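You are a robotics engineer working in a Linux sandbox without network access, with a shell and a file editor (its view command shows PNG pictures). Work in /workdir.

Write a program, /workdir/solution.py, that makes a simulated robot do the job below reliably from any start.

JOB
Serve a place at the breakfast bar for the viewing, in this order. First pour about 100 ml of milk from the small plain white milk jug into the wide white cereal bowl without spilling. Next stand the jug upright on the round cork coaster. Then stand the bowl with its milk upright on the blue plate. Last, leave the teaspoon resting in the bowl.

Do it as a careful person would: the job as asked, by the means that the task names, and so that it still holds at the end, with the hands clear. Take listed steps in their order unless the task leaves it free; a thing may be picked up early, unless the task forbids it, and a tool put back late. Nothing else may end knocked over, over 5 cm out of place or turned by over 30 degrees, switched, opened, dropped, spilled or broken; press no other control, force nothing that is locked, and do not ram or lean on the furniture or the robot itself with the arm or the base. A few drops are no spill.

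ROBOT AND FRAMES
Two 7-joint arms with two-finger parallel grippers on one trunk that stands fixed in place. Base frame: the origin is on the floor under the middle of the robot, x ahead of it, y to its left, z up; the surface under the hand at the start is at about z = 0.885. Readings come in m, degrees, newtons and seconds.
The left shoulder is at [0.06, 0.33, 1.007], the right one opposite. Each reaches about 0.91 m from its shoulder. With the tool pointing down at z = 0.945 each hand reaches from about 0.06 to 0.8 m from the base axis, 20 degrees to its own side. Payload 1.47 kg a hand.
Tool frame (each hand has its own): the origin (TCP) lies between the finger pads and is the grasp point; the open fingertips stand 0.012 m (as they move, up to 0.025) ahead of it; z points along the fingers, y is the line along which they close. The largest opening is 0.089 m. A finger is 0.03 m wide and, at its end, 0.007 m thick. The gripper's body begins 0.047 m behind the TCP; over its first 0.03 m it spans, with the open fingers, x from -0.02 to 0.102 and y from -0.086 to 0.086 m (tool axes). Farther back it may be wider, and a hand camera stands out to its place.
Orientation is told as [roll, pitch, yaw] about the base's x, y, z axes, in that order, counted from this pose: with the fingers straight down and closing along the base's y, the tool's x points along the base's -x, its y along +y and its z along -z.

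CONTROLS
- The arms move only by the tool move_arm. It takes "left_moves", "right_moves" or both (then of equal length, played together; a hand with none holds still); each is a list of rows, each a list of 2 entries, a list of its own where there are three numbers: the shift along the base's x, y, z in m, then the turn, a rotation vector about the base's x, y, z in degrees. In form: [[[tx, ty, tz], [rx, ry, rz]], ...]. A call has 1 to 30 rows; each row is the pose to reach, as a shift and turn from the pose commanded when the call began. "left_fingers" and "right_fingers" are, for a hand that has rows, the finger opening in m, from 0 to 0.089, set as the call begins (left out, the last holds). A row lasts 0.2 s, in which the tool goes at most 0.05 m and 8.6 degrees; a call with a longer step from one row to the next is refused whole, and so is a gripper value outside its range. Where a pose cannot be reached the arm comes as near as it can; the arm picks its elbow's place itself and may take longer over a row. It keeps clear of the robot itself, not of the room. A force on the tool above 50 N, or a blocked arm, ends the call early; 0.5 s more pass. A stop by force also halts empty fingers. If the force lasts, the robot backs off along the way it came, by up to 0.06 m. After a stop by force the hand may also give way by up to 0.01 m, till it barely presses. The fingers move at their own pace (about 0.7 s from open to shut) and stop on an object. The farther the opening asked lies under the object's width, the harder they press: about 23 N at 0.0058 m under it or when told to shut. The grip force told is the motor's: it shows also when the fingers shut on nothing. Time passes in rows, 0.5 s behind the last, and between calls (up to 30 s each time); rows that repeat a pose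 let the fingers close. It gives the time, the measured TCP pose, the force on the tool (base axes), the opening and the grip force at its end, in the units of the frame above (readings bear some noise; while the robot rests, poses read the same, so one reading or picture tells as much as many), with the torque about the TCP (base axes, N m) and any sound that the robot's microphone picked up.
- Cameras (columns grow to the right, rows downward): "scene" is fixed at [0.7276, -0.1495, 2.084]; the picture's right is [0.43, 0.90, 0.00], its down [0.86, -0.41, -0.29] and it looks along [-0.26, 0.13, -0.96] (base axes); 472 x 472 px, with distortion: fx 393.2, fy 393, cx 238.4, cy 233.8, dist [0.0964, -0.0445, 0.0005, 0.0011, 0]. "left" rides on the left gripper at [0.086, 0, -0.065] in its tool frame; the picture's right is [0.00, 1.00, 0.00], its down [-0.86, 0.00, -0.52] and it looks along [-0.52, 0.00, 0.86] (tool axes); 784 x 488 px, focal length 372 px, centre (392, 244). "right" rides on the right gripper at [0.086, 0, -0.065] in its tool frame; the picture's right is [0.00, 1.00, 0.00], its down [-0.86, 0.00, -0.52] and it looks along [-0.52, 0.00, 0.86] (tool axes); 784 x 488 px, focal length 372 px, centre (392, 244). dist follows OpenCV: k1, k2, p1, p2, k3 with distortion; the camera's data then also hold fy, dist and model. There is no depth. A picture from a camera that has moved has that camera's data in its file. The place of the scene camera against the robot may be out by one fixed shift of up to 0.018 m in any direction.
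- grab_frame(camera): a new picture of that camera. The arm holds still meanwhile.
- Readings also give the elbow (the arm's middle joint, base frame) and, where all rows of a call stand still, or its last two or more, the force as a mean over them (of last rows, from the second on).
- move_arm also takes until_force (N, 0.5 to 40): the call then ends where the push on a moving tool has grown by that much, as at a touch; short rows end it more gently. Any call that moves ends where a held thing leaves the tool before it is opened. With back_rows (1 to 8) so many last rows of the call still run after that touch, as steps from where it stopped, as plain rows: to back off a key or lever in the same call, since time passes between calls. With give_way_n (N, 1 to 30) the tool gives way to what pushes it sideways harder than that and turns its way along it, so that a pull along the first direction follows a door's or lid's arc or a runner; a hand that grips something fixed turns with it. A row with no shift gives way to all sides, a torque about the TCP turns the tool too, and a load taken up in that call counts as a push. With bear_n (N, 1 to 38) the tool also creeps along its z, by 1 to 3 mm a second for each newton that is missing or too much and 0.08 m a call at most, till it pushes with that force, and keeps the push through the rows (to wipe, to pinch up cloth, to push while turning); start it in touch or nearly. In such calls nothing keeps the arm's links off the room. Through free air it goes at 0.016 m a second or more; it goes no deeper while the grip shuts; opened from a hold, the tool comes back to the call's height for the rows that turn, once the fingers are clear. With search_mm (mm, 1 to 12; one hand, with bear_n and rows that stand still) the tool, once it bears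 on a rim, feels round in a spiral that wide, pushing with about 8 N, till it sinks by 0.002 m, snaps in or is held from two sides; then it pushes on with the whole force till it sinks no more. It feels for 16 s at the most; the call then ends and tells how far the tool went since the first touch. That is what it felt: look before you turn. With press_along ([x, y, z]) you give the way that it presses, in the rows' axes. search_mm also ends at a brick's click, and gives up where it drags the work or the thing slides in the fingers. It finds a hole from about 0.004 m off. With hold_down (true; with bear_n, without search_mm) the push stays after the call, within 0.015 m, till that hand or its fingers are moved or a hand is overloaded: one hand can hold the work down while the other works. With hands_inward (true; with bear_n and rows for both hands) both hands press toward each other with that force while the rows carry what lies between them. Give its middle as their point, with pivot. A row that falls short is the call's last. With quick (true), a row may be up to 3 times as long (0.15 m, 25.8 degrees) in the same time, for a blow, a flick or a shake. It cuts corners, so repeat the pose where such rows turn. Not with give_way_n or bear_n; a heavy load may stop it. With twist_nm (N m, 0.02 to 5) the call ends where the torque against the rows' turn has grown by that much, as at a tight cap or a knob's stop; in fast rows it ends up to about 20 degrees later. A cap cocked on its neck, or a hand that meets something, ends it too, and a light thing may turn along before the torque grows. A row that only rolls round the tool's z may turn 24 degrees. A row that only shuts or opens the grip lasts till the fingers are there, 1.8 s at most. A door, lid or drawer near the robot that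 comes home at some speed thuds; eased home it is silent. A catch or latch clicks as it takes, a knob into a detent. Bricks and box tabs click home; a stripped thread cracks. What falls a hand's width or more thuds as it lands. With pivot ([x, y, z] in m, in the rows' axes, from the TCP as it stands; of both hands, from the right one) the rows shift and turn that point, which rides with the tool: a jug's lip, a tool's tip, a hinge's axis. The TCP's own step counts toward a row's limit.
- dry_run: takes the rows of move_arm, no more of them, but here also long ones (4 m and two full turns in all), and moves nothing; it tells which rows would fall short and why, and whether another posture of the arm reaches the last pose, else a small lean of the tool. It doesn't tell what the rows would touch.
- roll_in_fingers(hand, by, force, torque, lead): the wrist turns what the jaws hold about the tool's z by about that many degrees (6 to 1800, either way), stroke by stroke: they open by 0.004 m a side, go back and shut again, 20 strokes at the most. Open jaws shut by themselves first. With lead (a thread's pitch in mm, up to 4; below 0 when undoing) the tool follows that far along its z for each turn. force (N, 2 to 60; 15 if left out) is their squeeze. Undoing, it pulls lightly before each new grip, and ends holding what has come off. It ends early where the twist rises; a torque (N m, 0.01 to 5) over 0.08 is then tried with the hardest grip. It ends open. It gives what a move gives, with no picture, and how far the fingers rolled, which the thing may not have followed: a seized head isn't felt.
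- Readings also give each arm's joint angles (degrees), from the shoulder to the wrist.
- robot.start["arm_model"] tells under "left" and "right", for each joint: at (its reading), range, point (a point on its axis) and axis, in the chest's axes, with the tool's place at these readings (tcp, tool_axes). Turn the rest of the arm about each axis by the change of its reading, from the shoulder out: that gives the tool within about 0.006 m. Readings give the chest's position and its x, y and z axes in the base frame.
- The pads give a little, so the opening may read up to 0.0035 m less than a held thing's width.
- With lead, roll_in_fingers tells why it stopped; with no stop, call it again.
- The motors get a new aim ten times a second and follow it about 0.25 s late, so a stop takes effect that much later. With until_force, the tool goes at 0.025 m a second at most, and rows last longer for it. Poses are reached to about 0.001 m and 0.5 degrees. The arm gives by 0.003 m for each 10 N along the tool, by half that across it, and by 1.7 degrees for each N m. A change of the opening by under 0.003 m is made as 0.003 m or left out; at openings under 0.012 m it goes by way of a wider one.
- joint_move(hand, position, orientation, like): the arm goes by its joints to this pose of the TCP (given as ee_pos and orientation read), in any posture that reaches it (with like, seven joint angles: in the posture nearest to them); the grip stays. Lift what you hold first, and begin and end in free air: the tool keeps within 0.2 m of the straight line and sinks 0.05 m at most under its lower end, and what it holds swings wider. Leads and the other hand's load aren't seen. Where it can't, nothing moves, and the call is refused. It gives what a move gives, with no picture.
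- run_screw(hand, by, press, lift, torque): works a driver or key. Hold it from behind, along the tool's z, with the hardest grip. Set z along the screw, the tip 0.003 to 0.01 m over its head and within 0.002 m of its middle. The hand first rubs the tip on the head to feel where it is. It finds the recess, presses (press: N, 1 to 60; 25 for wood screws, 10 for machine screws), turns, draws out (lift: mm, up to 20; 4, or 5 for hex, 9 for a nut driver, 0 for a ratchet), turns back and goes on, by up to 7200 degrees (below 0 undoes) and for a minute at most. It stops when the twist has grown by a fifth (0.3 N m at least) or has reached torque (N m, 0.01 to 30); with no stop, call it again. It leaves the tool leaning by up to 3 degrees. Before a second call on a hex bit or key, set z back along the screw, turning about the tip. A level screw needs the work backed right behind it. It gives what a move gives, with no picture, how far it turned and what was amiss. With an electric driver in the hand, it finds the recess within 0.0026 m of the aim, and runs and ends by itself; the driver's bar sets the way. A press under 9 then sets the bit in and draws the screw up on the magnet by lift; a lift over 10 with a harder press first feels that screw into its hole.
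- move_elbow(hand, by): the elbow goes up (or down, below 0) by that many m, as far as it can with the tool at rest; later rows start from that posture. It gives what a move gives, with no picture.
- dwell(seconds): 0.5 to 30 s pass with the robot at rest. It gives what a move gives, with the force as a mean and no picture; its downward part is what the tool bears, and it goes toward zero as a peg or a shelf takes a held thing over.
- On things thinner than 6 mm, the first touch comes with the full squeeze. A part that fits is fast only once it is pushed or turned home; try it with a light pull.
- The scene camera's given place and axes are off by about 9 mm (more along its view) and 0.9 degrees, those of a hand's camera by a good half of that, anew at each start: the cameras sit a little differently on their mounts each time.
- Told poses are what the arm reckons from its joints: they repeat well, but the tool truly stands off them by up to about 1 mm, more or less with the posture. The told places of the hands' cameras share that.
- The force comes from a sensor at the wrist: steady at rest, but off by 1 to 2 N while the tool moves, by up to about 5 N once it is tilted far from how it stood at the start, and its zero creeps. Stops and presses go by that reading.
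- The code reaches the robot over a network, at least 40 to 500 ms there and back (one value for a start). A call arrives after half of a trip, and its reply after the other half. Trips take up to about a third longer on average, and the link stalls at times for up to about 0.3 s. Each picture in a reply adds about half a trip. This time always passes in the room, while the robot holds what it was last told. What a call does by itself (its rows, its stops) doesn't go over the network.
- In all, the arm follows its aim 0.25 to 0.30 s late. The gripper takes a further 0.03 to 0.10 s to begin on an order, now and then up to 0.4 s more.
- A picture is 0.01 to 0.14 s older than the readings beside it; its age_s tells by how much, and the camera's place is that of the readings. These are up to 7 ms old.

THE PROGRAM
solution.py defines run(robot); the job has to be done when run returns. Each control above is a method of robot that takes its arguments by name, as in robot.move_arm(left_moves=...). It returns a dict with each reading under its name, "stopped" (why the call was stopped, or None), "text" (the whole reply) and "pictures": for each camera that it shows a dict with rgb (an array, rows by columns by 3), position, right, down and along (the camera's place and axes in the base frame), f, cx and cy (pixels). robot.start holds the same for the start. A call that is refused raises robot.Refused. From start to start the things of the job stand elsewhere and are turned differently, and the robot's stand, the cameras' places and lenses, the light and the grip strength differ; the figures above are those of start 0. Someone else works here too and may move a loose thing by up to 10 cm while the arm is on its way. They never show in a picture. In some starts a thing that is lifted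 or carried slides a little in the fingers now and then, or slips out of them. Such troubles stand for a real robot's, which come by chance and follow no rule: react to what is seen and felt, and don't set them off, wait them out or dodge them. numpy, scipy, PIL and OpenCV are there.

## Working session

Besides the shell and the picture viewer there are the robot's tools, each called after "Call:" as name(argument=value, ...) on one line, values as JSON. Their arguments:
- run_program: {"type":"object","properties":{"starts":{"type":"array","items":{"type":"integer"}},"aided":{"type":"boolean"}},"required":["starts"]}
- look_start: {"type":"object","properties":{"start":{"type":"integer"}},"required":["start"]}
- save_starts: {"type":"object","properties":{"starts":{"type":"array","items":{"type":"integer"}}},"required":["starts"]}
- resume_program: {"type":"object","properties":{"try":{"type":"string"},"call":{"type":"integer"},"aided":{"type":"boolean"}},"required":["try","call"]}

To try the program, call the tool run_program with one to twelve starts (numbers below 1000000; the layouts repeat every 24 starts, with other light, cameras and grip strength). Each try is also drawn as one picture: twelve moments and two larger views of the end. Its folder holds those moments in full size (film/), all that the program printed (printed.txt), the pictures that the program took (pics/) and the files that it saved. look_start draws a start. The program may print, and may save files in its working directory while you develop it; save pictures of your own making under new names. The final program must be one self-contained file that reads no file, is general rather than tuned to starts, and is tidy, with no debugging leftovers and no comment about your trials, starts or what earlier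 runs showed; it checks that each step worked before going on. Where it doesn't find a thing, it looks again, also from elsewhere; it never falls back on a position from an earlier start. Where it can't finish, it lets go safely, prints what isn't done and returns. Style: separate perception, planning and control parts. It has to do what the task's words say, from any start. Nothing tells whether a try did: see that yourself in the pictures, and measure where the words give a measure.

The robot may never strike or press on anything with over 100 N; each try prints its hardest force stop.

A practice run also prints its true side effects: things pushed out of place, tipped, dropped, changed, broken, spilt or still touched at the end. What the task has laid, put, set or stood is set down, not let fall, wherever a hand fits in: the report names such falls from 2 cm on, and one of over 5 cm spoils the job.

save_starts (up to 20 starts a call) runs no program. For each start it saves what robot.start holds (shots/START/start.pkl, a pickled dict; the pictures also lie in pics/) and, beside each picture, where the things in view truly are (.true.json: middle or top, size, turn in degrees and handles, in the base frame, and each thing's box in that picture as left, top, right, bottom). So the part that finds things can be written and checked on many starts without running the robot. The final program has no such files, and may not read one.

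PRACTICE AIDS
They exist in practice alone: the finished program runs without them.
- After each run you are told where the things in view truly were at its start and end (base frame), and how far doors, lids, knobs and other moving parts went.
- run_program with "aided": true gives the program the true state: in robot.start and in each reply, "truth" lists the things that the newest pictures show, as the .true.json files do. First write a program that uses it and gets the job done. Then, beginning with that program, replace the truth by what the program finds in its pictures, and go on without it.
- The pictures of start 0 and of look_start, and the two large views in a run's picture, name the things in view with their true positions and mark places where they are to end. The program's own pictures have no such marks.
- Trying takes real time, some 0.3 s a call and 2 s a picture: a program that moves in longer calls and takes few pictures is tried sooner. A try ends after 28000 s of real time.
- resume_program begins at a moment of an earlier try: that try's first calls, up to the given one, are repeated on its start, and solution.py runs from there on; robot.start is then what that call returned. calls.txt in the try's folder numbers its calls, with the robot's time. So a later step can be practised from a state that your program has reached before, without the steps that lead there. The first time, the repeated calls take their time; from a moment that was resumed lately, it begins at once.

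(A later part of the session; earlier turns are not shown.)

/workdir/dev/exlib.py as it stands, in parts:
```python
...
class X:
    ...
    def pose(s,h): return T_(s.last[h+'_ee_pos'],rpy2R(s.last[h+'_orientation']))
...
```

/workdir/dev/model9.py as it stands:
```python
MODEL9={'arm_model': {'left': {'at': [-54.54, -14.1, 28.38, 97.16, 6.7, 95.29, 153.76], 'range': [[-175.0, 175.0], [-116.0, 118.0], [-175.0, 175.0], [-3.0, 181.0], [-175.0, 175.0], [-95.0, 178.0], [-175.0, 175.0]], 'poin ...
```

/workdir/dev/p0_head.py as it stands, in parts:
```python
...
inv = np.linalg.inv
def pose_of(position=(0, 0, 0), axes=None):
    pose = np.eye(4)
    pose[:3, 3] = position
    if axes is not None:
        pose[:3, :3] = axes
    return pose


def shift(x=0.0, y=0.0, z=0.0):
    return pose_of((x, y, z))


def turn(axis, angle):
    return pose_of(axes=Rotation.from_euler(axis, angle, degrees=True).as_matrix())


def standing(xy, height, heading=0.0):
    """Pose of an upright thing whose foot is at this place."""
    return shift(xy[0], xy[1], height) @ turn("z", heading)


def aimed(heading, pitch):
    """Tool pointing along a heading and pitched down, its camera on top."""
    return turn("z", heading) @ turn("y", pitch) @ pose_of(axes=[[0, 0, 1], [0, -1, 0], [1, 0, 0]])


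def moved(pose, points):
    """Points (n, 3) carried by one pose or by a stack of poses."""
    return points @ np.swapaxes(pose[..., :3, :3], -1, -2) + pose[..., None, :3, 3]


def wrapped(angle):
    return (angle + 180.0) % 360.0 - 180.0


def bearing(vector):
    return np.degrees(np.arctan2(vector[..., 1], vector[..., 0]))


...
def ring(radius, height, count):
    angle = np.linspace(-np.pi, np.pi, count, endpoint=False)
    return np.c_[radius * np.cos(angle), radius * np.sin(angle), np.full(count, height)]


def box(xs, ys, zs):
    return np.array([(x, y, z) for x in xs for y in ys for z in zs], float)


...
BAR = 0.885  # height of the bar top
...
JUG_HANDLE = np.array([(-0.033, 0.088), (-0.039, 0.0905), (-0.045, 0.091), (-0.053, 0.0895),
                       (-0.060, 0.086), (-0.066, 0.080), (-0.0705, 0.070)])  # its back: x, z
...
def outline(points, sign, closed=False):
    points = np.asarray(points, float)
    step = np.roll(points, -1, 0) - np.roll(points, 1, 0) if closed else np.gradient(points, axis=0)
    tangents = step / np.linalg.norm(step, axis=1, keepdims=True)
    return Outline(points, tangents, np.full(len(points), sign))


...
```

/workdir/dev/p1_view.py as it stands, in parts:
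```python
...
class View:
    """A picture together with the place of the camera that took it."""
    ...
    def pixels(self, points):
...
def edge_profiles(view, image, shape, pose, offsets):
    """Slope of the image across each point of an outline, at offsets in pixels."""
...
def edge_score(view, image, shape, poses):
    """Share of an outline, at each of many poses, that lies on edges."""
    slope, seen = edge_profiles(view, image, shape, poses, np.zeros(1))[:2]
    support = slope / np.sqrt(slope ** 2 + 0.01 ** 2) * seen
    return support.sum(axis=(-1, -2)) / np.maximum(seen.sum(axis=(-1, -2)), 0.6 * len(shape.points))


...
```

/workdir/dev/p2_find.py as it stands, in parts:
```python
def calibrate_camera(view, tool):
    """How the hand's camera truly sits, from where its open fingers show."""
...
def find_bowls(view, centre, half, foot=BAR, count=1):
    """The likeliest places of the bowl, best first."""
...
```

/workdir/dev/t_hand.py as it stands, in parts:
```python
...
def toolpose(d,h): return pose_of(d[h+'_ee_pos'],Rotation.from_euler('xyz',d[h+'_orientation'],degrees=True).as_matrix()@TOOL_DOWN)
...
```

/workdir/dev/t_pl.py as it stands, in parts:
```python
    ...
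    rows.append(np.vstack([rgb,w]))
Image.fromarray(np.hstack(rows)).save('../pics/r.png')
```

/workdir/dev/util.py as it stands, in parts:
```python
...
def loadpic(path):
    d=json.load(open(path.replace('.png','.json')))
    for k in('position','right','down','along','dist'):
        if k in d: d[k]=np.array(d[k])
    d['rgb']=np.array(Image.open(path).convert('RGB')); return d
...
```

View /workdir/pics/m0.png

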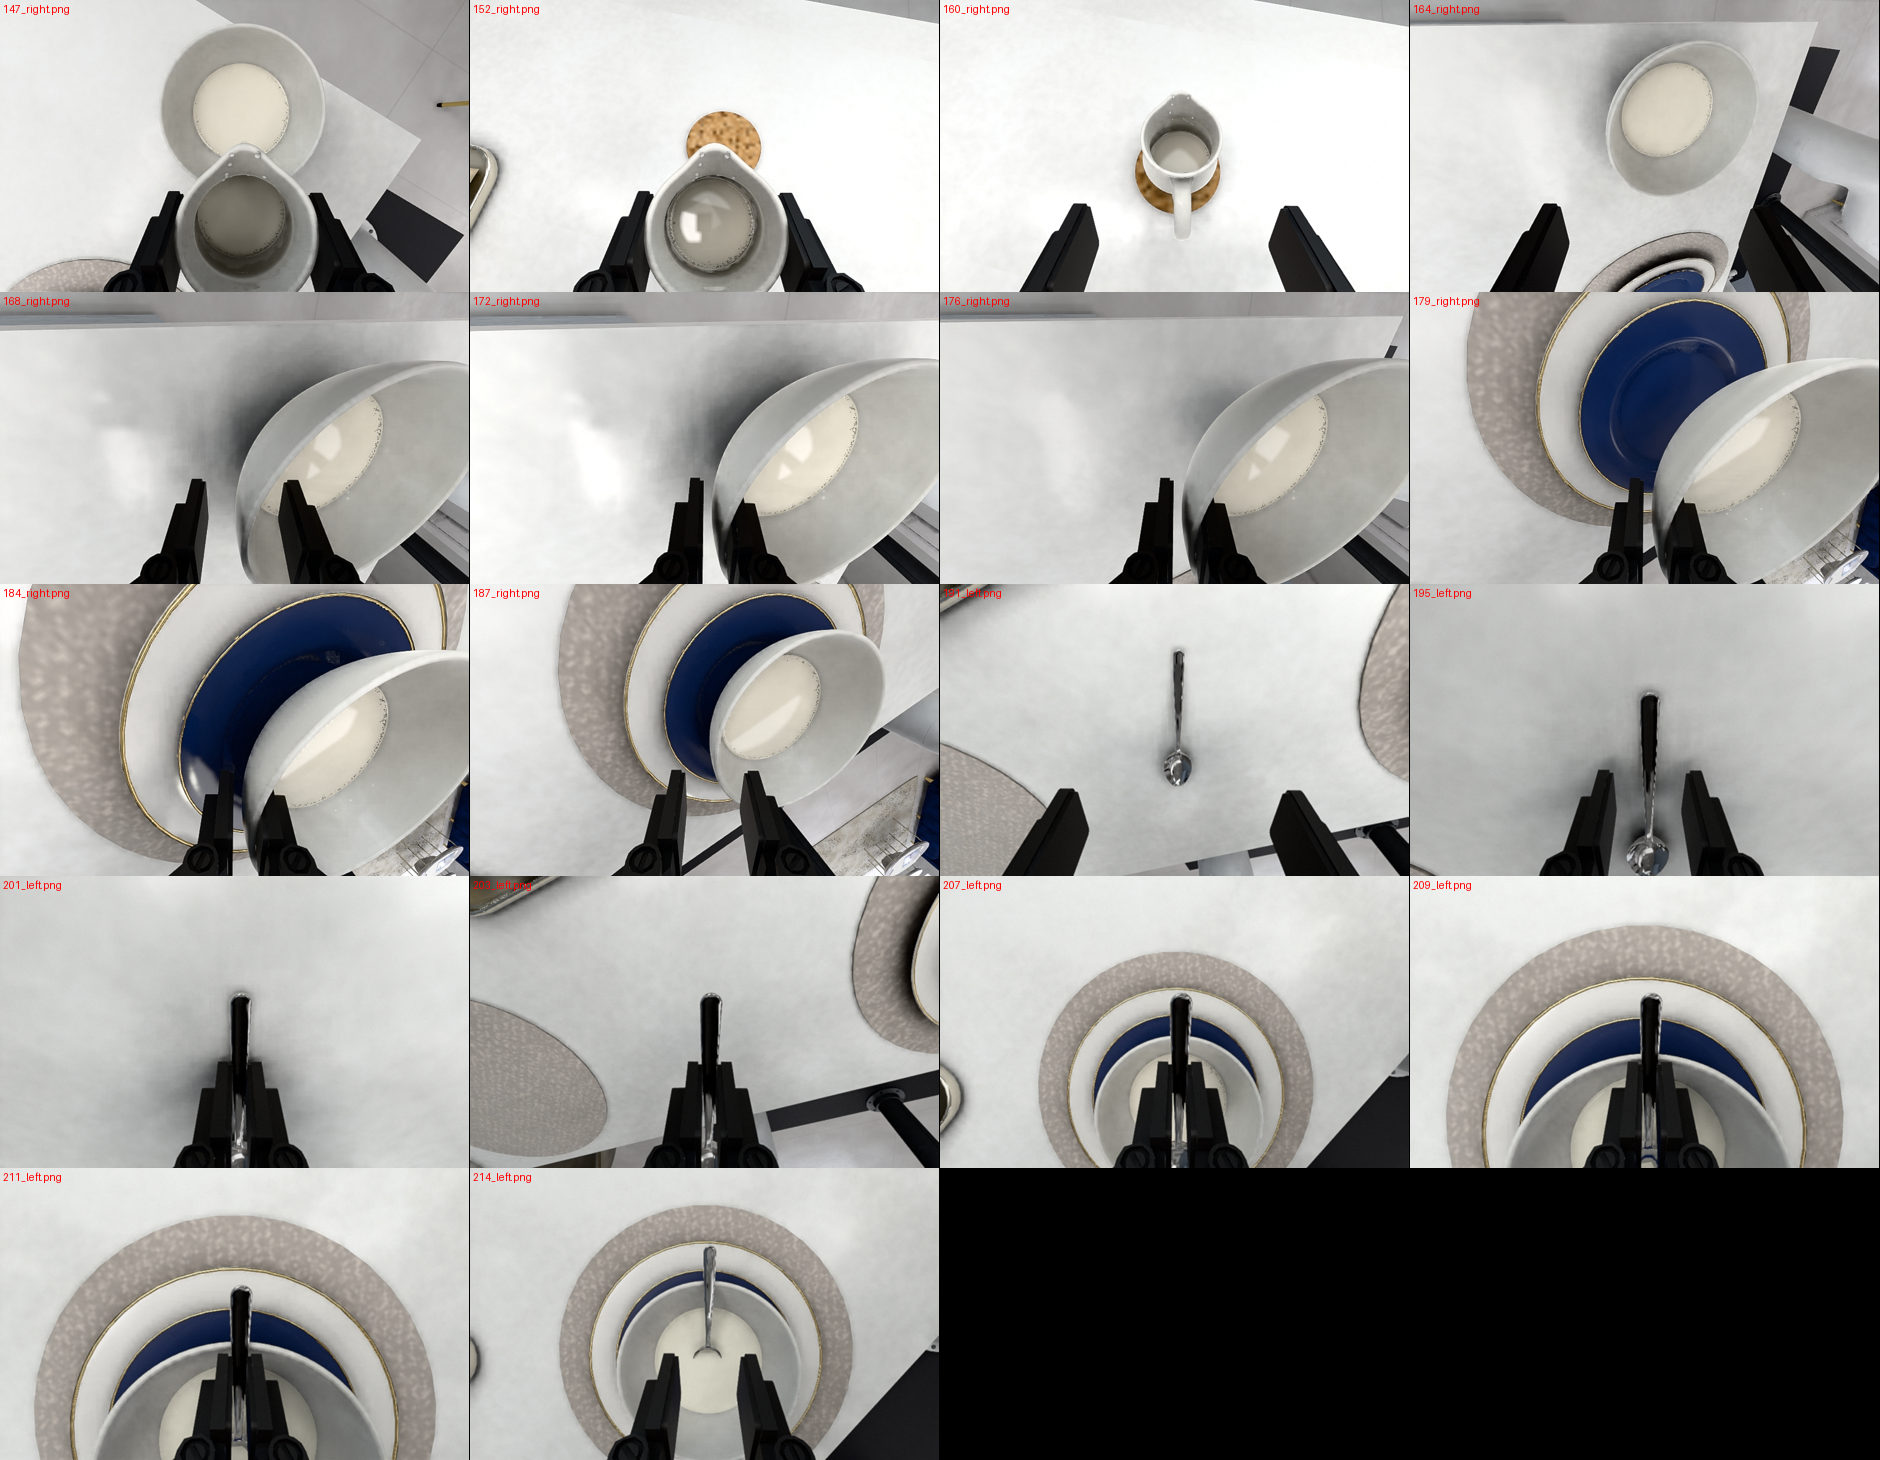

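View /workdir/pics/m1.png

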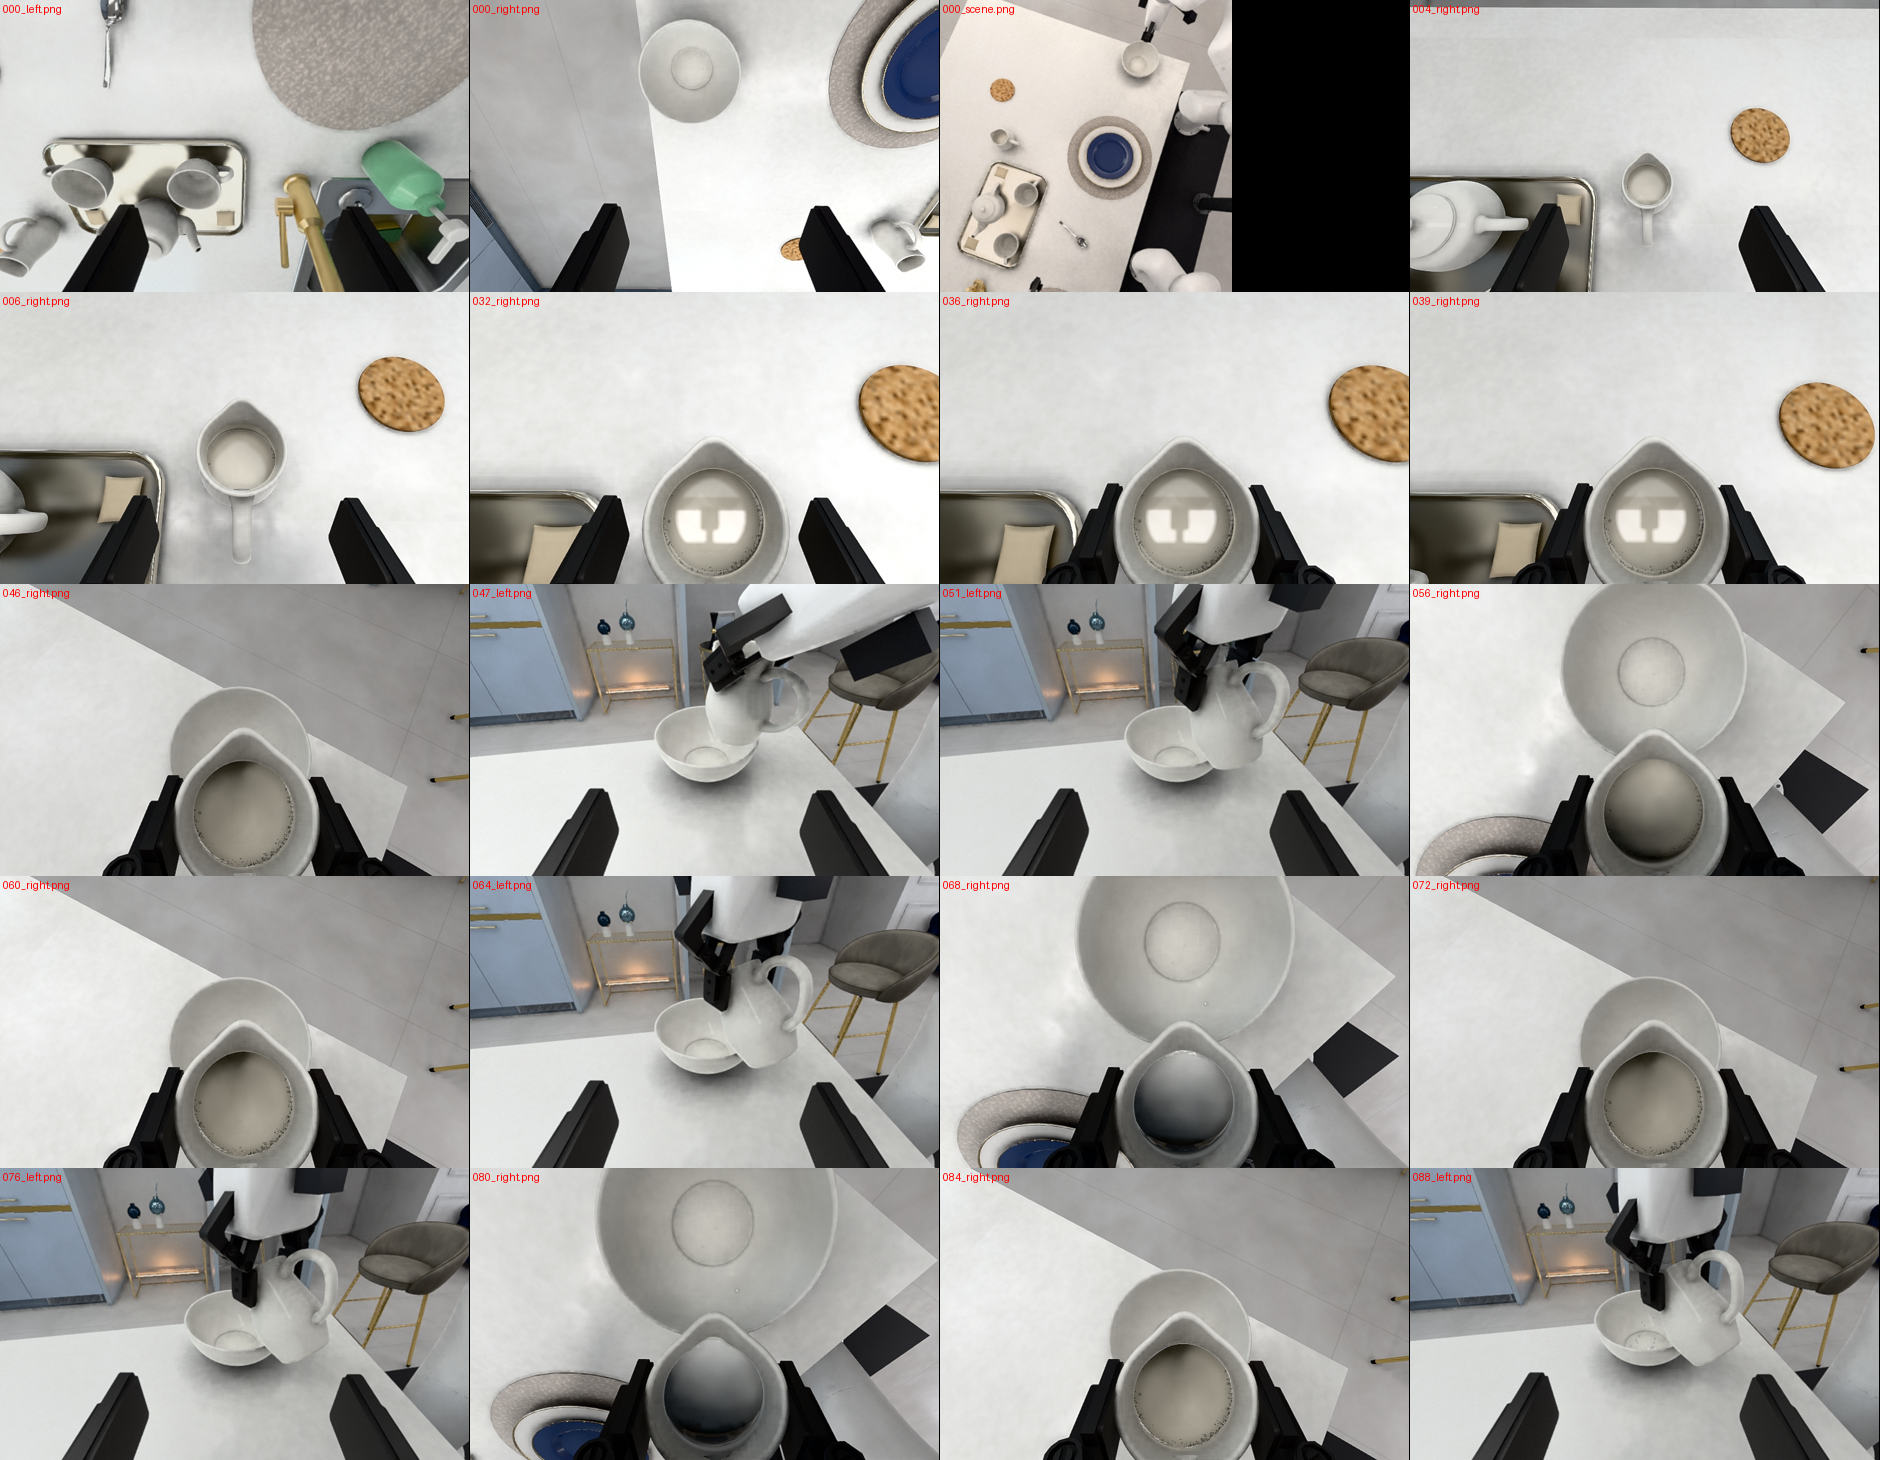

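```bash
cd /workdir/dev; cat > t_grips.py <<'E'
exec(open('p0_head.py').read())
al=np.linspace(0,6,25); hx=np.interp(al,range(7),JUG_HANDLE[:,0]); hz=np.interp(al,range(7),JUG_HANDLE[:,1])
H=np.array([(x,y,z-dz) for x,z in zip(hx,hz) for y,dz in((-.006,.003),(0,0),(.006,.003))]+[(-0.071,y,z) for y in(-.006,.006) for z in (.05,.06)])
S=np.array([(0.041,0,0.1),(0.039,.006,.1),(0.039,-.006,.1),(0.034,.013,.1),(0.034,-.013,.1),(0.036,0,.092)])
boxes={'pad':((-.015,.015),(.031,.055),(-.3,.022)),'knuck':((-.013,.013),(.015,.07),(-.3,-.033)),'palm':((-.024,.024),(0,.055),(-.3,-.047)),'body':((-.038,.038),(0,.055),(-.3,-.065))}
def clear(P,G):
    L=moved(inv(G),P); L[:,1]=abs(L[:,1]); out=[]
    for n,b in boxes.items():
        b=np.array(b); d=np.maximum(b[:,0]-L,L-b[:,1])
        if b[1,0]==0: d[:,1]=L[:,1]-b[1,1]
        out.append((np.where(d.max(1)>0,np.linalg.norm(np.maximum(d,0),axis=1),d.max(1)).min(),n))
    return min(out)
for pitch in (42,32,20):
  for back,h in ((-.006,.092),(-.006,.097),(-.006,.102),(-.002,.102),(-.010,.097)):
    o=f'p{pitch} {back} {h}: '
    for off in (0,15,30,45,55,125,135,150,180):
        G=turn('z',off)@shift(back,0,h)@aimed(0,pitch); a=clear(H,G); b=clear(S,G)
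        o+=f' |{off}: {a[0]*1000:.0f}{a[1][:3]} {b[0]*1000:.0f}'
    print(o)
E
python3 t_grips.py; grep -h -o '"name": "tap[^}]*}' ../shots/9/pics/*.true.json | head -3;  grep -h -o '"name": "washing[^}]*}' ../shots/9/pics/*.true.json | head -3; cat model9.py | head -c 600
```

```text
p42 -0.006 0.092:  |0: 17pal 25 |15: 14knu 18 |30: 8pad 11 |45: -0pad 5 |55: -4pad 1 |125: -2pad -4 |135: 2pad -2 |150: 11pad 3 |180: 28pad 7
p42 -0.006 0.097:  |0: 21pal 24 |15: 19knu 15 |30: 11pad 7 |45: 3pad 1 |55: -1pad -3 |125: 1pad -4 |135: 6pad -2 |150: 13pad 3 |180: 29pad 11
p42 -0.006 0.102:  |0: 26pal 23 |15: 22pad 13 |30: 14pad 4 |45: 7pad -2 |55: 3pad -4 |125: 4pad -4 |135: 9pad -2 |150: 16pad 3 |180: 31pad 15
p42 -0.002 0.102:  |0: 26pal 20 |15: 24pad 11 |30: 16pad 3 |45: 10pad -2 |55: 6pad -4 |125: 1pad -4 |135: 6pad -2 |150: 13pad 3 |180: 29pad 15
p42 -0.01 0.097:  |0: 23pal 26 |15: 18pad 18 |30: 9pad 10 |45: 1pad 4 |55: -3pad -0 |125: 4pad -4 |135: 8pad -2 |150: 16pad 3 |180: 31pad 13
p32 -0.006 0.092:  |0: 9pal 23 |15: 9knu 15 |30: 5pad 8 |45: -2pad 3 |55: -5pad -0 |125: -1pad -4 |135: 4pad -2 |150: 13pad 3 |180: 29pad 5
p32 -0.006 0.097:  |0: 13pal 23 |15: 13knu 13 |30: 9pad 4 |45: 2pad -1 |55: -1pad -4 |125: 1pad -4 |135: 7pad -2 |150: 15pad 3 |180: 30pad 8
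p32 -0.006 0.102:  |0: 18pal 23 |15: 18knu 13 |30: 12pad 5 |45: 6pad -2 |55: 3pad -4 |125: 4pad -4 |135: 9pad -2 |150: 17pad 3 |180: 32pad 11
p32 -0.002 0.102:  |0: 17pal 21 |15: 17pal 11 |30: 14pad 3 |45: 9pad -2 |55: 5pad -4 |125: 1pad -4 |135: 6pad -2 |150: 14pad 3 |180: 30pad 9
p32 -0.01 0.097:  |0: 15pal 25 |15: 13knu 16 |30: 7pad 7 |45: 0pad 1 |55: -3pad -2 |125: 5pad -4 |135: 10pad -2 |150: 17pad 3 |180: 33pad 11
p20 -0.006 0.092:  |0: -0pal 23 |15: 0pal 14 |30: 1knu 4 |45: -4pad -0 |55: -7pad -2 |125: -0pad -4 |135: 5pad -2 |150: 14pad 2 |180: 30pad 4
p20 -0.006 0.097:  |0: 3pal 23 |15: 4pal 14 |30: 5pad 5 |45: -1pad -2 |55: -3pad -4 |125: 1pad -4 |135: 7pad -2 |150: 15pad 3 |180: 31pad 6
p20 -0.006 0.102:  |0: 8pal 24 |15: 9pal 15 |30: 9pad 6 |45: 4pad -2 |55: 1pad -4 |125: 3pad -4 |135: 8pad -2 |150: 16pad 3 |180: 32pad 8
p20 -0.002 0.102:  |0: 6pal 22 |15: 7pal 13 |30: 9pal 3 |45: 5pad -2 |55: 3pad -4 |125: -1pad -4 |135: 5pad -2 |150: 13pad 1 |180: 30pad 4
p20 -0.01 0.097:  |0: 5pal 26 |15: 6knu 17 |30: 4pad 8 |45: -1pad 0 |55: -4pad -4 |125: 5pad -4 |135: 10pad -2 |150: 18pad 3 |180: 34pad 10
"name": "tap lever", "centre": [0.64, 0.545, 0.966], "handles": [[0.64, 0.535, 1.025]], "moves": "turns", "axis": [0.0, 1.0, 0.0], "pivot": [0.64, 0.562, 0.945], "now": 0.0, "shut_open": [0.0, 50.0], "box": [459, 330, 491, 449]}
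"name": "tap lever", "centre": [0.64, 0.545, 0.966], "handles": [[0.64, 0.535, 1.025]], "moves": "turns", "axis": [0.0, 1.0, 0.0], "pivot": [0.64, 0.562, 0.945], "now": 0.0, "shut_open": [0.0, 50.0]}
"name": "tap lever", "centre": [0.64, 0.545, 0.966], "handles": [[0.64, 0.535, 1.025]], "moves": "turns", "axis": [0.0, 1.0, 0.0], "pivot": [0.64, 0.562, 0.945], "now": 0.0, "shut_open": [0.0, 50.0], "box": [41, 451, 71, 472]}
"name": "washing-up liquid pump", "centre": [0.588, 0.73, 1.043], "handles": [[0.575, 0.73, 1.05]], "moves": "slides", "axis": [0.0, 0.0, -1.0], "now": -0.0, "shut_open": [0.0, 0.013], "box": [715, 345, 784, 441]}
"name": "washing-up liquid bottle", "centre": [0.575, 0.73, 0.946], "size": [0.076, 0.076, 0.122], "yaw": -90.0, "tilt": 0, "foot_top_z": [0.885, 1.007], "box": [603, 234, 745, 362]}
"name": "washing-up liquid pump", "centre": [0.588, 0.73, 1.043], "handles": [[0.575, 0.73, 1.05]], "moves": "slides", "axis": [0.0, 0.0, -1.0], "now": -0.0, "shut_open": [0.0, 0.013]}
MODEL9={'arm_model': {'left': {'at': [-54.54, -14.1, 28.38, 97.16, 6.7, 95.29, 153.76], 'range': [[-175.0, 175.0], [-116.0, 118.0], [-175.0, 175.0], [-3.0, 181.0], [-175.0, 175.0], [-95.0, 178.0], [-175.0, 175.0]], 'point': [[0.06, 0.33, 0.0], [0.06, 0.33, 0.0], [0.0186, 0.2719, 0.2842], [0.0649, 0.2939, 0.2954], [0.3684, 0.4336, 0.4035], [0.3684, 0.4336, 0.4035], [0.4365, 0.4671, 0.3065]], 'axis': [[0.0, 0.0, -1.0], [-0.8145, 0.5802, 0.0], [0.1414, 0.1985, -0.9699], [-0.4491, 0.886, 0.1158], [-0.893, -0.4406, -0.0918], [-0.4425, 0.8968, -0.0003], [0.0002, 0.0005, 1.0]], 'slides': [False, Fals
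```

```bash
cd /workdir/dev; cat > p3_plan.py <<'E'


# =============================================================================
# Planning
# =============================================================================

REGRASP = 3.0  # cost of setting a thing down and taking it anew


class Chain:
    """Kinematics of one arm, for stacks of poses."""

    READY = np.radians([0, 0, 0, 90, 0, 90, 0])  # elbow up, tool down, camera outward

    def __init__(self, start, hand):
        model = start["arm_model"][hand]
        chest = pose_of(start["chest position"], np.transpose(start["chest axes"]))
        axes = np.array(model["axis"]) @ chest[:3, :3].T
        self.axes = axes / np.linalg.norm(axes, axis=1, keepdims=True)
        self.points = moved(chest, np.array(model["point"]))
        self.shoulder = self.points[0]
        self.zero, self.limits = np.radians(model["at"]), np.radians(model["range"]).T
        self.tool = chest @ pose_of(
            model["tcp"], Rotation.from_matrix(np.transpose(model["tool_axes"])).as_matrix())
        self.twists = np.zeros((7, 4, 4))
        self.twists[:, :3, :3] = np.cross(np.eye(3), self.axes[:, None])
        self.twists[:, :3, 3] = np.cross(self.points, self.axes)

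    def forward(self, joints):
        """Tool poses, and a point on each joint's axis and that axis."""
        frame = np.tile(np.eye(4), (len(joints), 1, 1))
        points, axes = [], []
        for angle, twist, point, axis in zip((joints - self.zero).T[..., None, None],
                                             self.twists, self.points, self.axes):
            points.append(frame[:, :3, :3] @ point + frame[:, :3, 3])
            axes.append(frame[:, :3, :3] @ axis)
            frame = frame @ (np.eye(4) + np.sin(angle) * twist + (1 - np.cos(angle)) * (twist @ twist))
        return frame @ self.tool, np.stack(points, 1), np.stack(axes, 1)

    def solve(self, poses, joints, rounds):
        """Joint angles brought nearer to the poses, and how far off they were last."""
        for _ in range(rounds):
            tool, points, axes = self.forward(joints)
            spin = np.cross(tool[:, :3, :3], poses[:, :3, :3], axis=1).sum(axis=2) / 2
            error = np.c_[poses[:, :3, 3] - tool[:, :3, 3], 0.3 * spin]
            rates = np.concatenate([np.cross(axes, tool[:, None, :3, 3] - points), 0.3 * axes], 2)
            damped = np.swapaxes(rates, 1, 2) @ rates + 2e-4 * np.eye(6)
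            step = (rates @ np.linalg.solve(damped, error[..., None]))[..., 0]
            step *= 0.4 / np.maximum(np.abs(step).max(axis=1, keepdims=True), 0.4)
            joints = np.clip(joints + step, *self.limits)
        return joints, np.linalg.norm(error, axis=1)

    def coordinates(self, poses):
        """Poses as radius, bearing and height about the shoulder, then twist and lean.

        Along a straight line in these the arm swings round its shoulder, and a
        thing that is held upright at both ends stays upright.
        """
        offset = poses[:, :3, 3] - self.shoulder
        rotation = Rotation.from_matrix(poses[:, :3, :3] @ aimed(0, 90)[:3, :3].T)
        quaternion = rotation.as_quat()
        heading = 2 * bearing(quaternion[:, [3, 2]])
        lean = (about_z(-heading) * rotation).as_rotvec(degrees=True)
        return np.c_[np.hypot(*offset[:, :2].T), bearing(offset), offset[:, 2],
                     wrapped(heading - bearing(offset)), lean[:, :2]]

    def poses_at(self, coordinates):
        radius, around, height, twist = coordinates[:, :4].T
        lean = Rotation.from_rotvec(np.c_[coordinates[:, 4:], 0 * radius], degrees=True)
        poses = np.tile(np.eye(4), (len(radius), 1, 1))
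        poses[:, :3, :3] = (about_z(around + twist) * lean).as_matrix() @ aimed(0, 90)[:3, :3]
        poses[:, :3, 3] = self.shoulder + about_z(around).apply(np.c_[radius, 0 * radius, height])
        return poses

    def arc(self, start, goal):
        """The way from one pose to another, as a function of shares from 0 to 1."""
        first, last = self.coordinates(np.array([start, goal]))
        return lambda shares: self.poses_at(first + np.outer(shares, last - first))

    def postures(self, poses):
        """Joint angles in which the arm comes to each pose from its ready posture."""
        last = self.coordinates(poses)
        joints = np.tile(self.READY, (len(poses), 1))
        joints[:, 0] = np.radians(last[:, 1]) * self.axes[0, 2]
        first = self.coordinates(self.forward(joints)[0])
        for share in np.linspace(0, 1, 9)[1:]:
            joints, _ = self.solve(self.poses_at(first + share * (last - first)), joints, 2)
        return self.solve(poses, joints, 6)
E
python3 - <<'E'
import re
s=open('/workdir/dev/p0_head.py').read()
s=s.replace('''def standing(xy''','''def about_z(angles):
    return Rotation.from_rotvec(np.outer(angles, (0, 0, 1)), degrees=True)


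def standing(xy''')
open('/workdir/dev/p0_head.py','w').write(s)
E
cat > t_chain.py <<'E'
exec(open('p0_head.py').read()+open('p3_plan.py').read())
import pickle,time
np.set_printoptions(precision=3,suppress=True,linewidth=150)
d=pickle.load(open('../shots/9/start.pkl','rb'))
for h in('left','right'):
    c=Chain(d,h); T=c.forward(c.READY[None]); print(T[0][0][:3],c.coordinates(T[0]))
G=shift(-.006,0,.092)@aimed(0,42); b=(0.364,-0.442); lip=np.array([.036,0,.1])
P=lambda t:standing(b,0.953+np.interp(t,[0,30,55,90],[0.125,0.09,0.045,0.04]),-60)@shift(-.02)@turn('y',t)@shift(*-lip)@G
q=np.radians([[31.9,-57.4,-2.8,155.0,-50.8,85.5,96.1]])
for t in range(0,76,5):
    q,e=c.solve(P(t)[None],q,4)
    if t in(0,35,55,75): print(t,np.degrees(q),e,np.degrees(c.postures(P(t)[None])[0]))
print('sim 35 [35.0, -53.2, -24.2, 141.5, -31.8, 86.7, 80.6] 75 [45.6, -39.1, -56.2, 123.6, -8.6, 95.4, 60.5]')
C=standing((0.857,-0.149),.891,13)@G; print(np.degrees(c.postures(C[None])[0]),'sim [22.3, 44.1, -12.4, 74.3, 22.5, 15.1, -15.2]')
for p in(42,32,20):
  rs=np.arange(.85,.925,.005); T=np.array([standing((.06+r,-.33),BAR)@shift(-.006,0,.092)@aimed(0,p) for r in rs]); q,e=c.postures(T)
  w=np.linalg.norm(c.forward(q)[1][:,4]-c.shoulder,axis=1)
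  print(p,[(round(r,3),round(x*1000,1),round(np.degrees(a)),round(y,3)) for r,x,a,y in zip(rs.tolist(),e.tolist(),q[:,3].tolist(),w.tolist())][4::2])
t0=time.time(); c.postures(np.tile(C,(10000,1,1))); print(time.time()-t0)
E
python3 t_chain.py
```

```text
[[ 1.    -0.     0.     0.531]
 [-0.    -1.    -0.     0.33 ]
 [ 0.     0.    -1.     1.131]] [[ 0.471 -0.035  0.124  0.011 -0.002 -0.002]]
[[ 1.    -0.     0.     0.531]
 [-0.    -1.    -0.    -0.33 ]
 [ 0.     0.    -1.     1.131]] [[ 0.471 -0.008  0.124 -0.003 -0.002 -0.006]]
0 [[ 31.938 -57.279  -2.878 154.81  -50.634  85.466  96.087]] [0.] [[-20.399 -69.837  29.448 159.231 -13.415  59.821  61.759]]
35 [[ 35.335 -52.998 -24.312 141.37  -32.028  86.979  80.869]] [0.] [[-18.402 -47.755   9.908 143.71   -2.514  75.018  49.306]]
55 [[ 39.335 -48.222 -40.04  135.24  -22.074  88.083  71.964]] [0.] [[-19.051 -33.58    1.104 136.386   5.321  82.458  40.889]]
75 [[ 47.891 -41.323 -57.275 123.557 -10.03   95.751  62.757]] [0.] [[-21.577 -17.449  -5.218 123.339  13.14   96.755  32.667]]
sim 35 [35.0, -53.2, -24.2, 141.5, -31.8, 86.7, 80.6] 75 [45.6, -39.1, -56.2, 123.6, -8.6, 95.4, 60.5]
[[12.656 43.127  0.206 75.02   0.274 13.861 -0.507]] sim [22.3, 44.1, -12.4, 74.3, 22.5, 15.1, -15.2]
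42 [(0.87, 0.0, 47, 0.635), (0.88, 0.0, 36, 0.645), (0.89, 5.7, 27, 0.648), (0.9, 16.0, 5, 0.641), (0.91, 24.6, 43, 0.639), (0.92, 37.6, 34, 0.646)]
32 [(0.87, 0.0, 60, 0.616), (0.88, 0.0, 54, 0.626), (0.89, 0.0, 46, 0.636), (0.9, 0.0, 34, 0.646), (0.91, 7.4, 29, 0.648), (0.92, 18.3, 8, 0.644)]
20 [(0.87, 0.0, 65, 0.606), (0.88, 0.0, 59, 0.616), (0.89, 0.0, 53, 0.626), (0.9, 0.0, 45, 0.636), (0.91, 0.0, 33, 0.646), (0.92, 9.0, 30, 0.648)]
0.9829955101013184
```

```bash
cd /workdir/dev; cat > t_milk0.py <<'E'
from t_hand import *
from util import loadpic
import glob
d=pickle.load(open('../shots/0/start.pkl','rb')); v=View(d['pictures']['scene'])
for s,px in((0,(187,133)),(5,(697-472,612-472)),(7,(1702-1416,882-472))):
    d=pickle.load(open(f'../shots/{s}/start.pkl','rb')); v=View(d['pictures']['scene'])
    g=box(np.arange(-.3,.3,.005),np.arange(-.3,.3,.005),[0.745]); print(g[np.linalg.norm(v.pixels(g)-px,axis=1).argmin()])
d=pickle.load(open('../shots/9/start.pkl','rb')); c=calibrate_camera(View(d['pictures']['right']),toolpose(d,'right')); print(c.score,c.pose[:3,3])
rows=[]
for f in ['006_start9/pics/056','006_start9/pics/092','006_start9/pics/104','006_start9/pics/116','006_start9/pics/128','006_start9/pics/139','007_start9/pics/147']:
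    p=loadpic(f'../runs/{f}_right.png'); v=View(p,c.pose)
    b=find_bowls(v,(0.364,-0.442),0.05)[0]; print(f,b.pose[:3,3],b.score)
    rows.append(cv2.resize(p['rgb'],None,fx=.6,fy=.6))
rows.append(rows[0]*0)
cv2.imwrite('../pics/m0.png',np.vstack([np.hstack(rows[:4]),np.hstack(rows[4:])])[...,::-1])
E
python3 t_milk0.py
```

```text
[-0.09   0.025  0.745]
[-0.035 -0.01   0.745]
[-0.135  0.005  0.745]
0.8823529411764706 [-0.0059 -0.0049 -0.0011]
006_start9/pics/056 [ 0.3629 -0.4404  0.885 ] 0.5470390675283502
006_start9/pics/092 [ 0.3631 -0.4396  0.885 ] 0.5272772957420362
006_start9/pics/104 [ 0.363  -0.4394  0.885 ] 0.5642613957199869
006_start9/pics/116 [ 0.363  -0.4392  0.885 ] 0.5806845602726621
006_start9/pics/128 [ 0.3627 -0.4388  0.885 ] 0.6609977237998357
006_start9/pics/139 [ 0.3636 -0.4381  0.885 ] 0.6882764665704024
007_start9/pics/147 [ 0.3621 -0.4403  0.885 ] 0.4562477303656679
```

View /workdir/pics/m0.png

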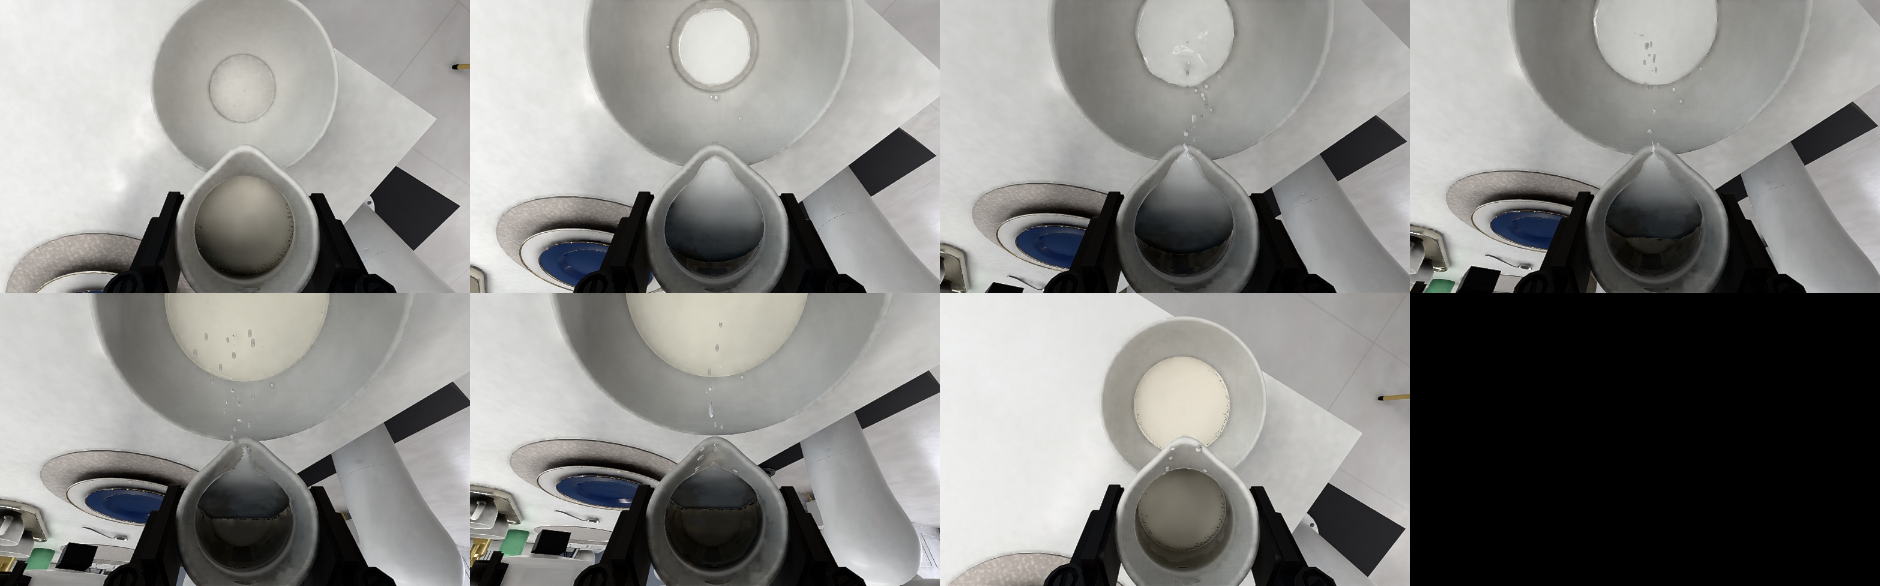

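```bash
cd /workdir/dev; cat > t_milk1.py <<'E'
from t_hand import *
from util import loadpic
d=pickle.load(open('../shots/9/start.pkl','rb')); c={h:calibrate_camera(View(d['pictures'][h]),toolpose(d,h)).pose for h in('left','right')}
def circ(v,pose,r,h,sign,img):
    return edge_score(v,img,outline(ring(r,h,120),sign,True),pose[None])[0]
import itertools
for f,xy,foot in [('007_start9/pics/147_right',(0.364,-0.442),BAR),('007_start9/pics/164_right',(0.364,-0.442),BAR),('007_start9/pics/187_right',(0.35,-0.035),.898),('006_start9/pics/139_right',(0.364,-0.442),BAR),('006_start9/pics/128_right',(0.364,-0.442),BAR),('006_start9/pics/116_right',(0.364,-0.442),BAR),('006_start9/pics/104_right',(0.364,-0.442),BAR),('006_start9/pics/092_right',(0.364,-0.442),BAR),('006_start9/pics/056_right',(0.364,-0.442),BAR),('006_start9/pics/000_right',(0.364,-0.442),BAR),('006_start9/pics/047_left',(0.364,-0.442),BAR)]:
    p=loadpic(f'../runs/{f}.png'); v=View(p,c[f.split('_')[-1]])
    b=find_bowls(v,xy,0.03,foot)[0]
    R=np.arange(.02,.06,.0003); Hs=np.arange(.004,.04,.001)
    S=np.array([[circ(v,b.pose,r,h,0,v.light*.4) for r in R] for h in Hs])
    i,j=np.unravel_index(S.argmax(),S.shape)
    rr=np.arange(.068,.078,.0005); prof=[edge_profiles(v,v.light,outline(ring(r,.068,120),1,True),b.pose,np.zeros(1))[0].mean() for r in rr]
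    print(f[-9:],b.pose[:2,3],f'r={R[j]:.4f} h={Hs[i]:.3f} s={S[i,j]:.2f}','cam',(v.camera[:3,3]-b.pose[:3,3]).round(2),'rim+',rr[np.argmax(prof)].round(4),'rim-',rr[np.argmin(prof)].round(4))
from util import rect
p=loadpic('../runs/006_start9/pics/047_left.png'); v=View(p,c['left']); p.update(position=v.camera[:3,3],right=v.camera[:3,0],down=v.camera[:3,1],along=v.camera[:3,2])
im=cv2.resize(p['rgb'],None,fx=5,fy=5,interpolation=cv2.INTER_CUBIC); b=standing((0.3635,-0.4415),BAR)
for r,h in((.032,0),(.04,.01),(.05,.019),(.057,.028),(.063,.038),(.069,.05),(.0742,.068)):
    for q in v.pixels(moved(b,ring(r,h,120))): cv2.circle(im,(int((q[0]+.5)*5),int((q[1]+.5)*5)),1,(255,0,0),-1)
cv2.imwrite('../pics/r.png',im[900:1800,1400:2500,::-1])
E
python3 t_milk1.py
```

```text
147_right [ 0.3621 -0.4403] r=0.0560 h=0.004 s=0.72 cam [0.01 0.   0.27] rim+ 0.07 rim- 0.0775
164_right [ 0.3662 -0.4409] r=0.0509 h=0.029 s=0.95 cam [ 0.1  -0.09  0.22] rim+ 0.071 rim- 0.076
187_right [ 0.3503 -0.035 ] r=0.0500 h=0.029 s=0.68 cam [0.14 0.06 0.17] rim+ 0.0705 rim- 0.077
139_right [ 0.3636 -0.4381] r=0.0518 h=0.026 s=0.74 cam [ 0.04 -0.06  0.16] rim+ 0.0735 rim- 0.076
128_right [ 0.3627 -0.4388] r=0.0512 h=0.022 s=0.89 cam [ 0.04 -0.06  0.17] rim+ 0.073 rim- 0.068
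116_right [ 0.363  -0.4392] r=0.0419 h=0.017 s=0.94 cam [ 0.04 -0.05  0.18] rim+ 0.0735 rim- 0.068
104_right [ 0.363  -0.4394] r=0.0380 h=0.010 s=0.74 cam [ 0.03 -0.05  0.19] rim+ 0.0735 rim- 0.068
092_right [ 0.3631 -0.4396] r=0.0284 h=0.008 s=0.89 cam [ 0.03 -0.04  0.19] rim+ 0.0715 rim- 0.068
056_right [ 0.3629 -0.4404] r=0.0326 h=0.022 s=0.81 cam [ 0.01 -0.01  0.25] rim+ 0.0715 rim- 0.0735
000_right [ 0.3638 -0.4415] r=0.0347 h=0.019 s=0.82 cam [-0.08  0.02  0.4 ] rim+ 0.0715 rim- 0.0735
/047_left [ 0.3604 -0.4398] r=0.0263 h=0.018 s=0.62 cam [0.05 0.26 0.25] rim+ 0.0685 rim- 0.0755
```

View /workdir/pics/r.png

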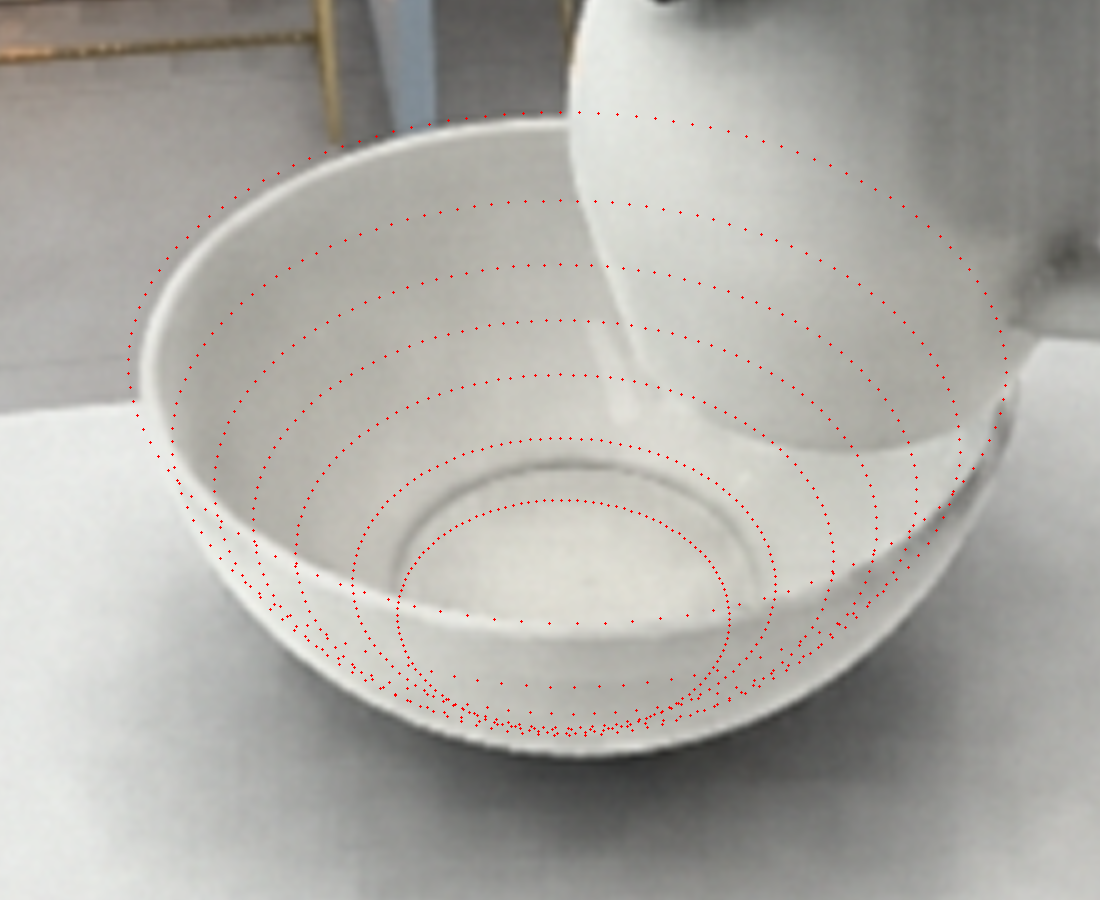

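```bash
cd /workdir/dev; python3 - <<'E'
import cv2,numpy as np
L=[cv2.imread(f'../runs/006_start9/pics/{n}_left.png')[170:350,290:510] for n in('088','100','111','123','135')]
R=[cv2.imread(f'../runs/006_start9/pics/{n}_right.png')[150:330,290:510] for n in('096','108','120','131','142')]
M=[cv2.resize(cv2.imread(f'../runs/006_start9/pics/{n}_right.png')[0:360,190:630],(220,180)) for n in('092','104','116','128','139')]
im=np.vstack([np.hstack(L),np.hstack(M),np.hstack(R)]); im=np.clip((im.astype(float)-110)*1.8,0,255).astype(np.uint8)
cv2.imwrite('../pics/r.png',cv2.resize(im,None,fx=1.7,fy=1.7,interpolation=cv2.INTER_CUBIC))
E
```

```text
(no output)
```

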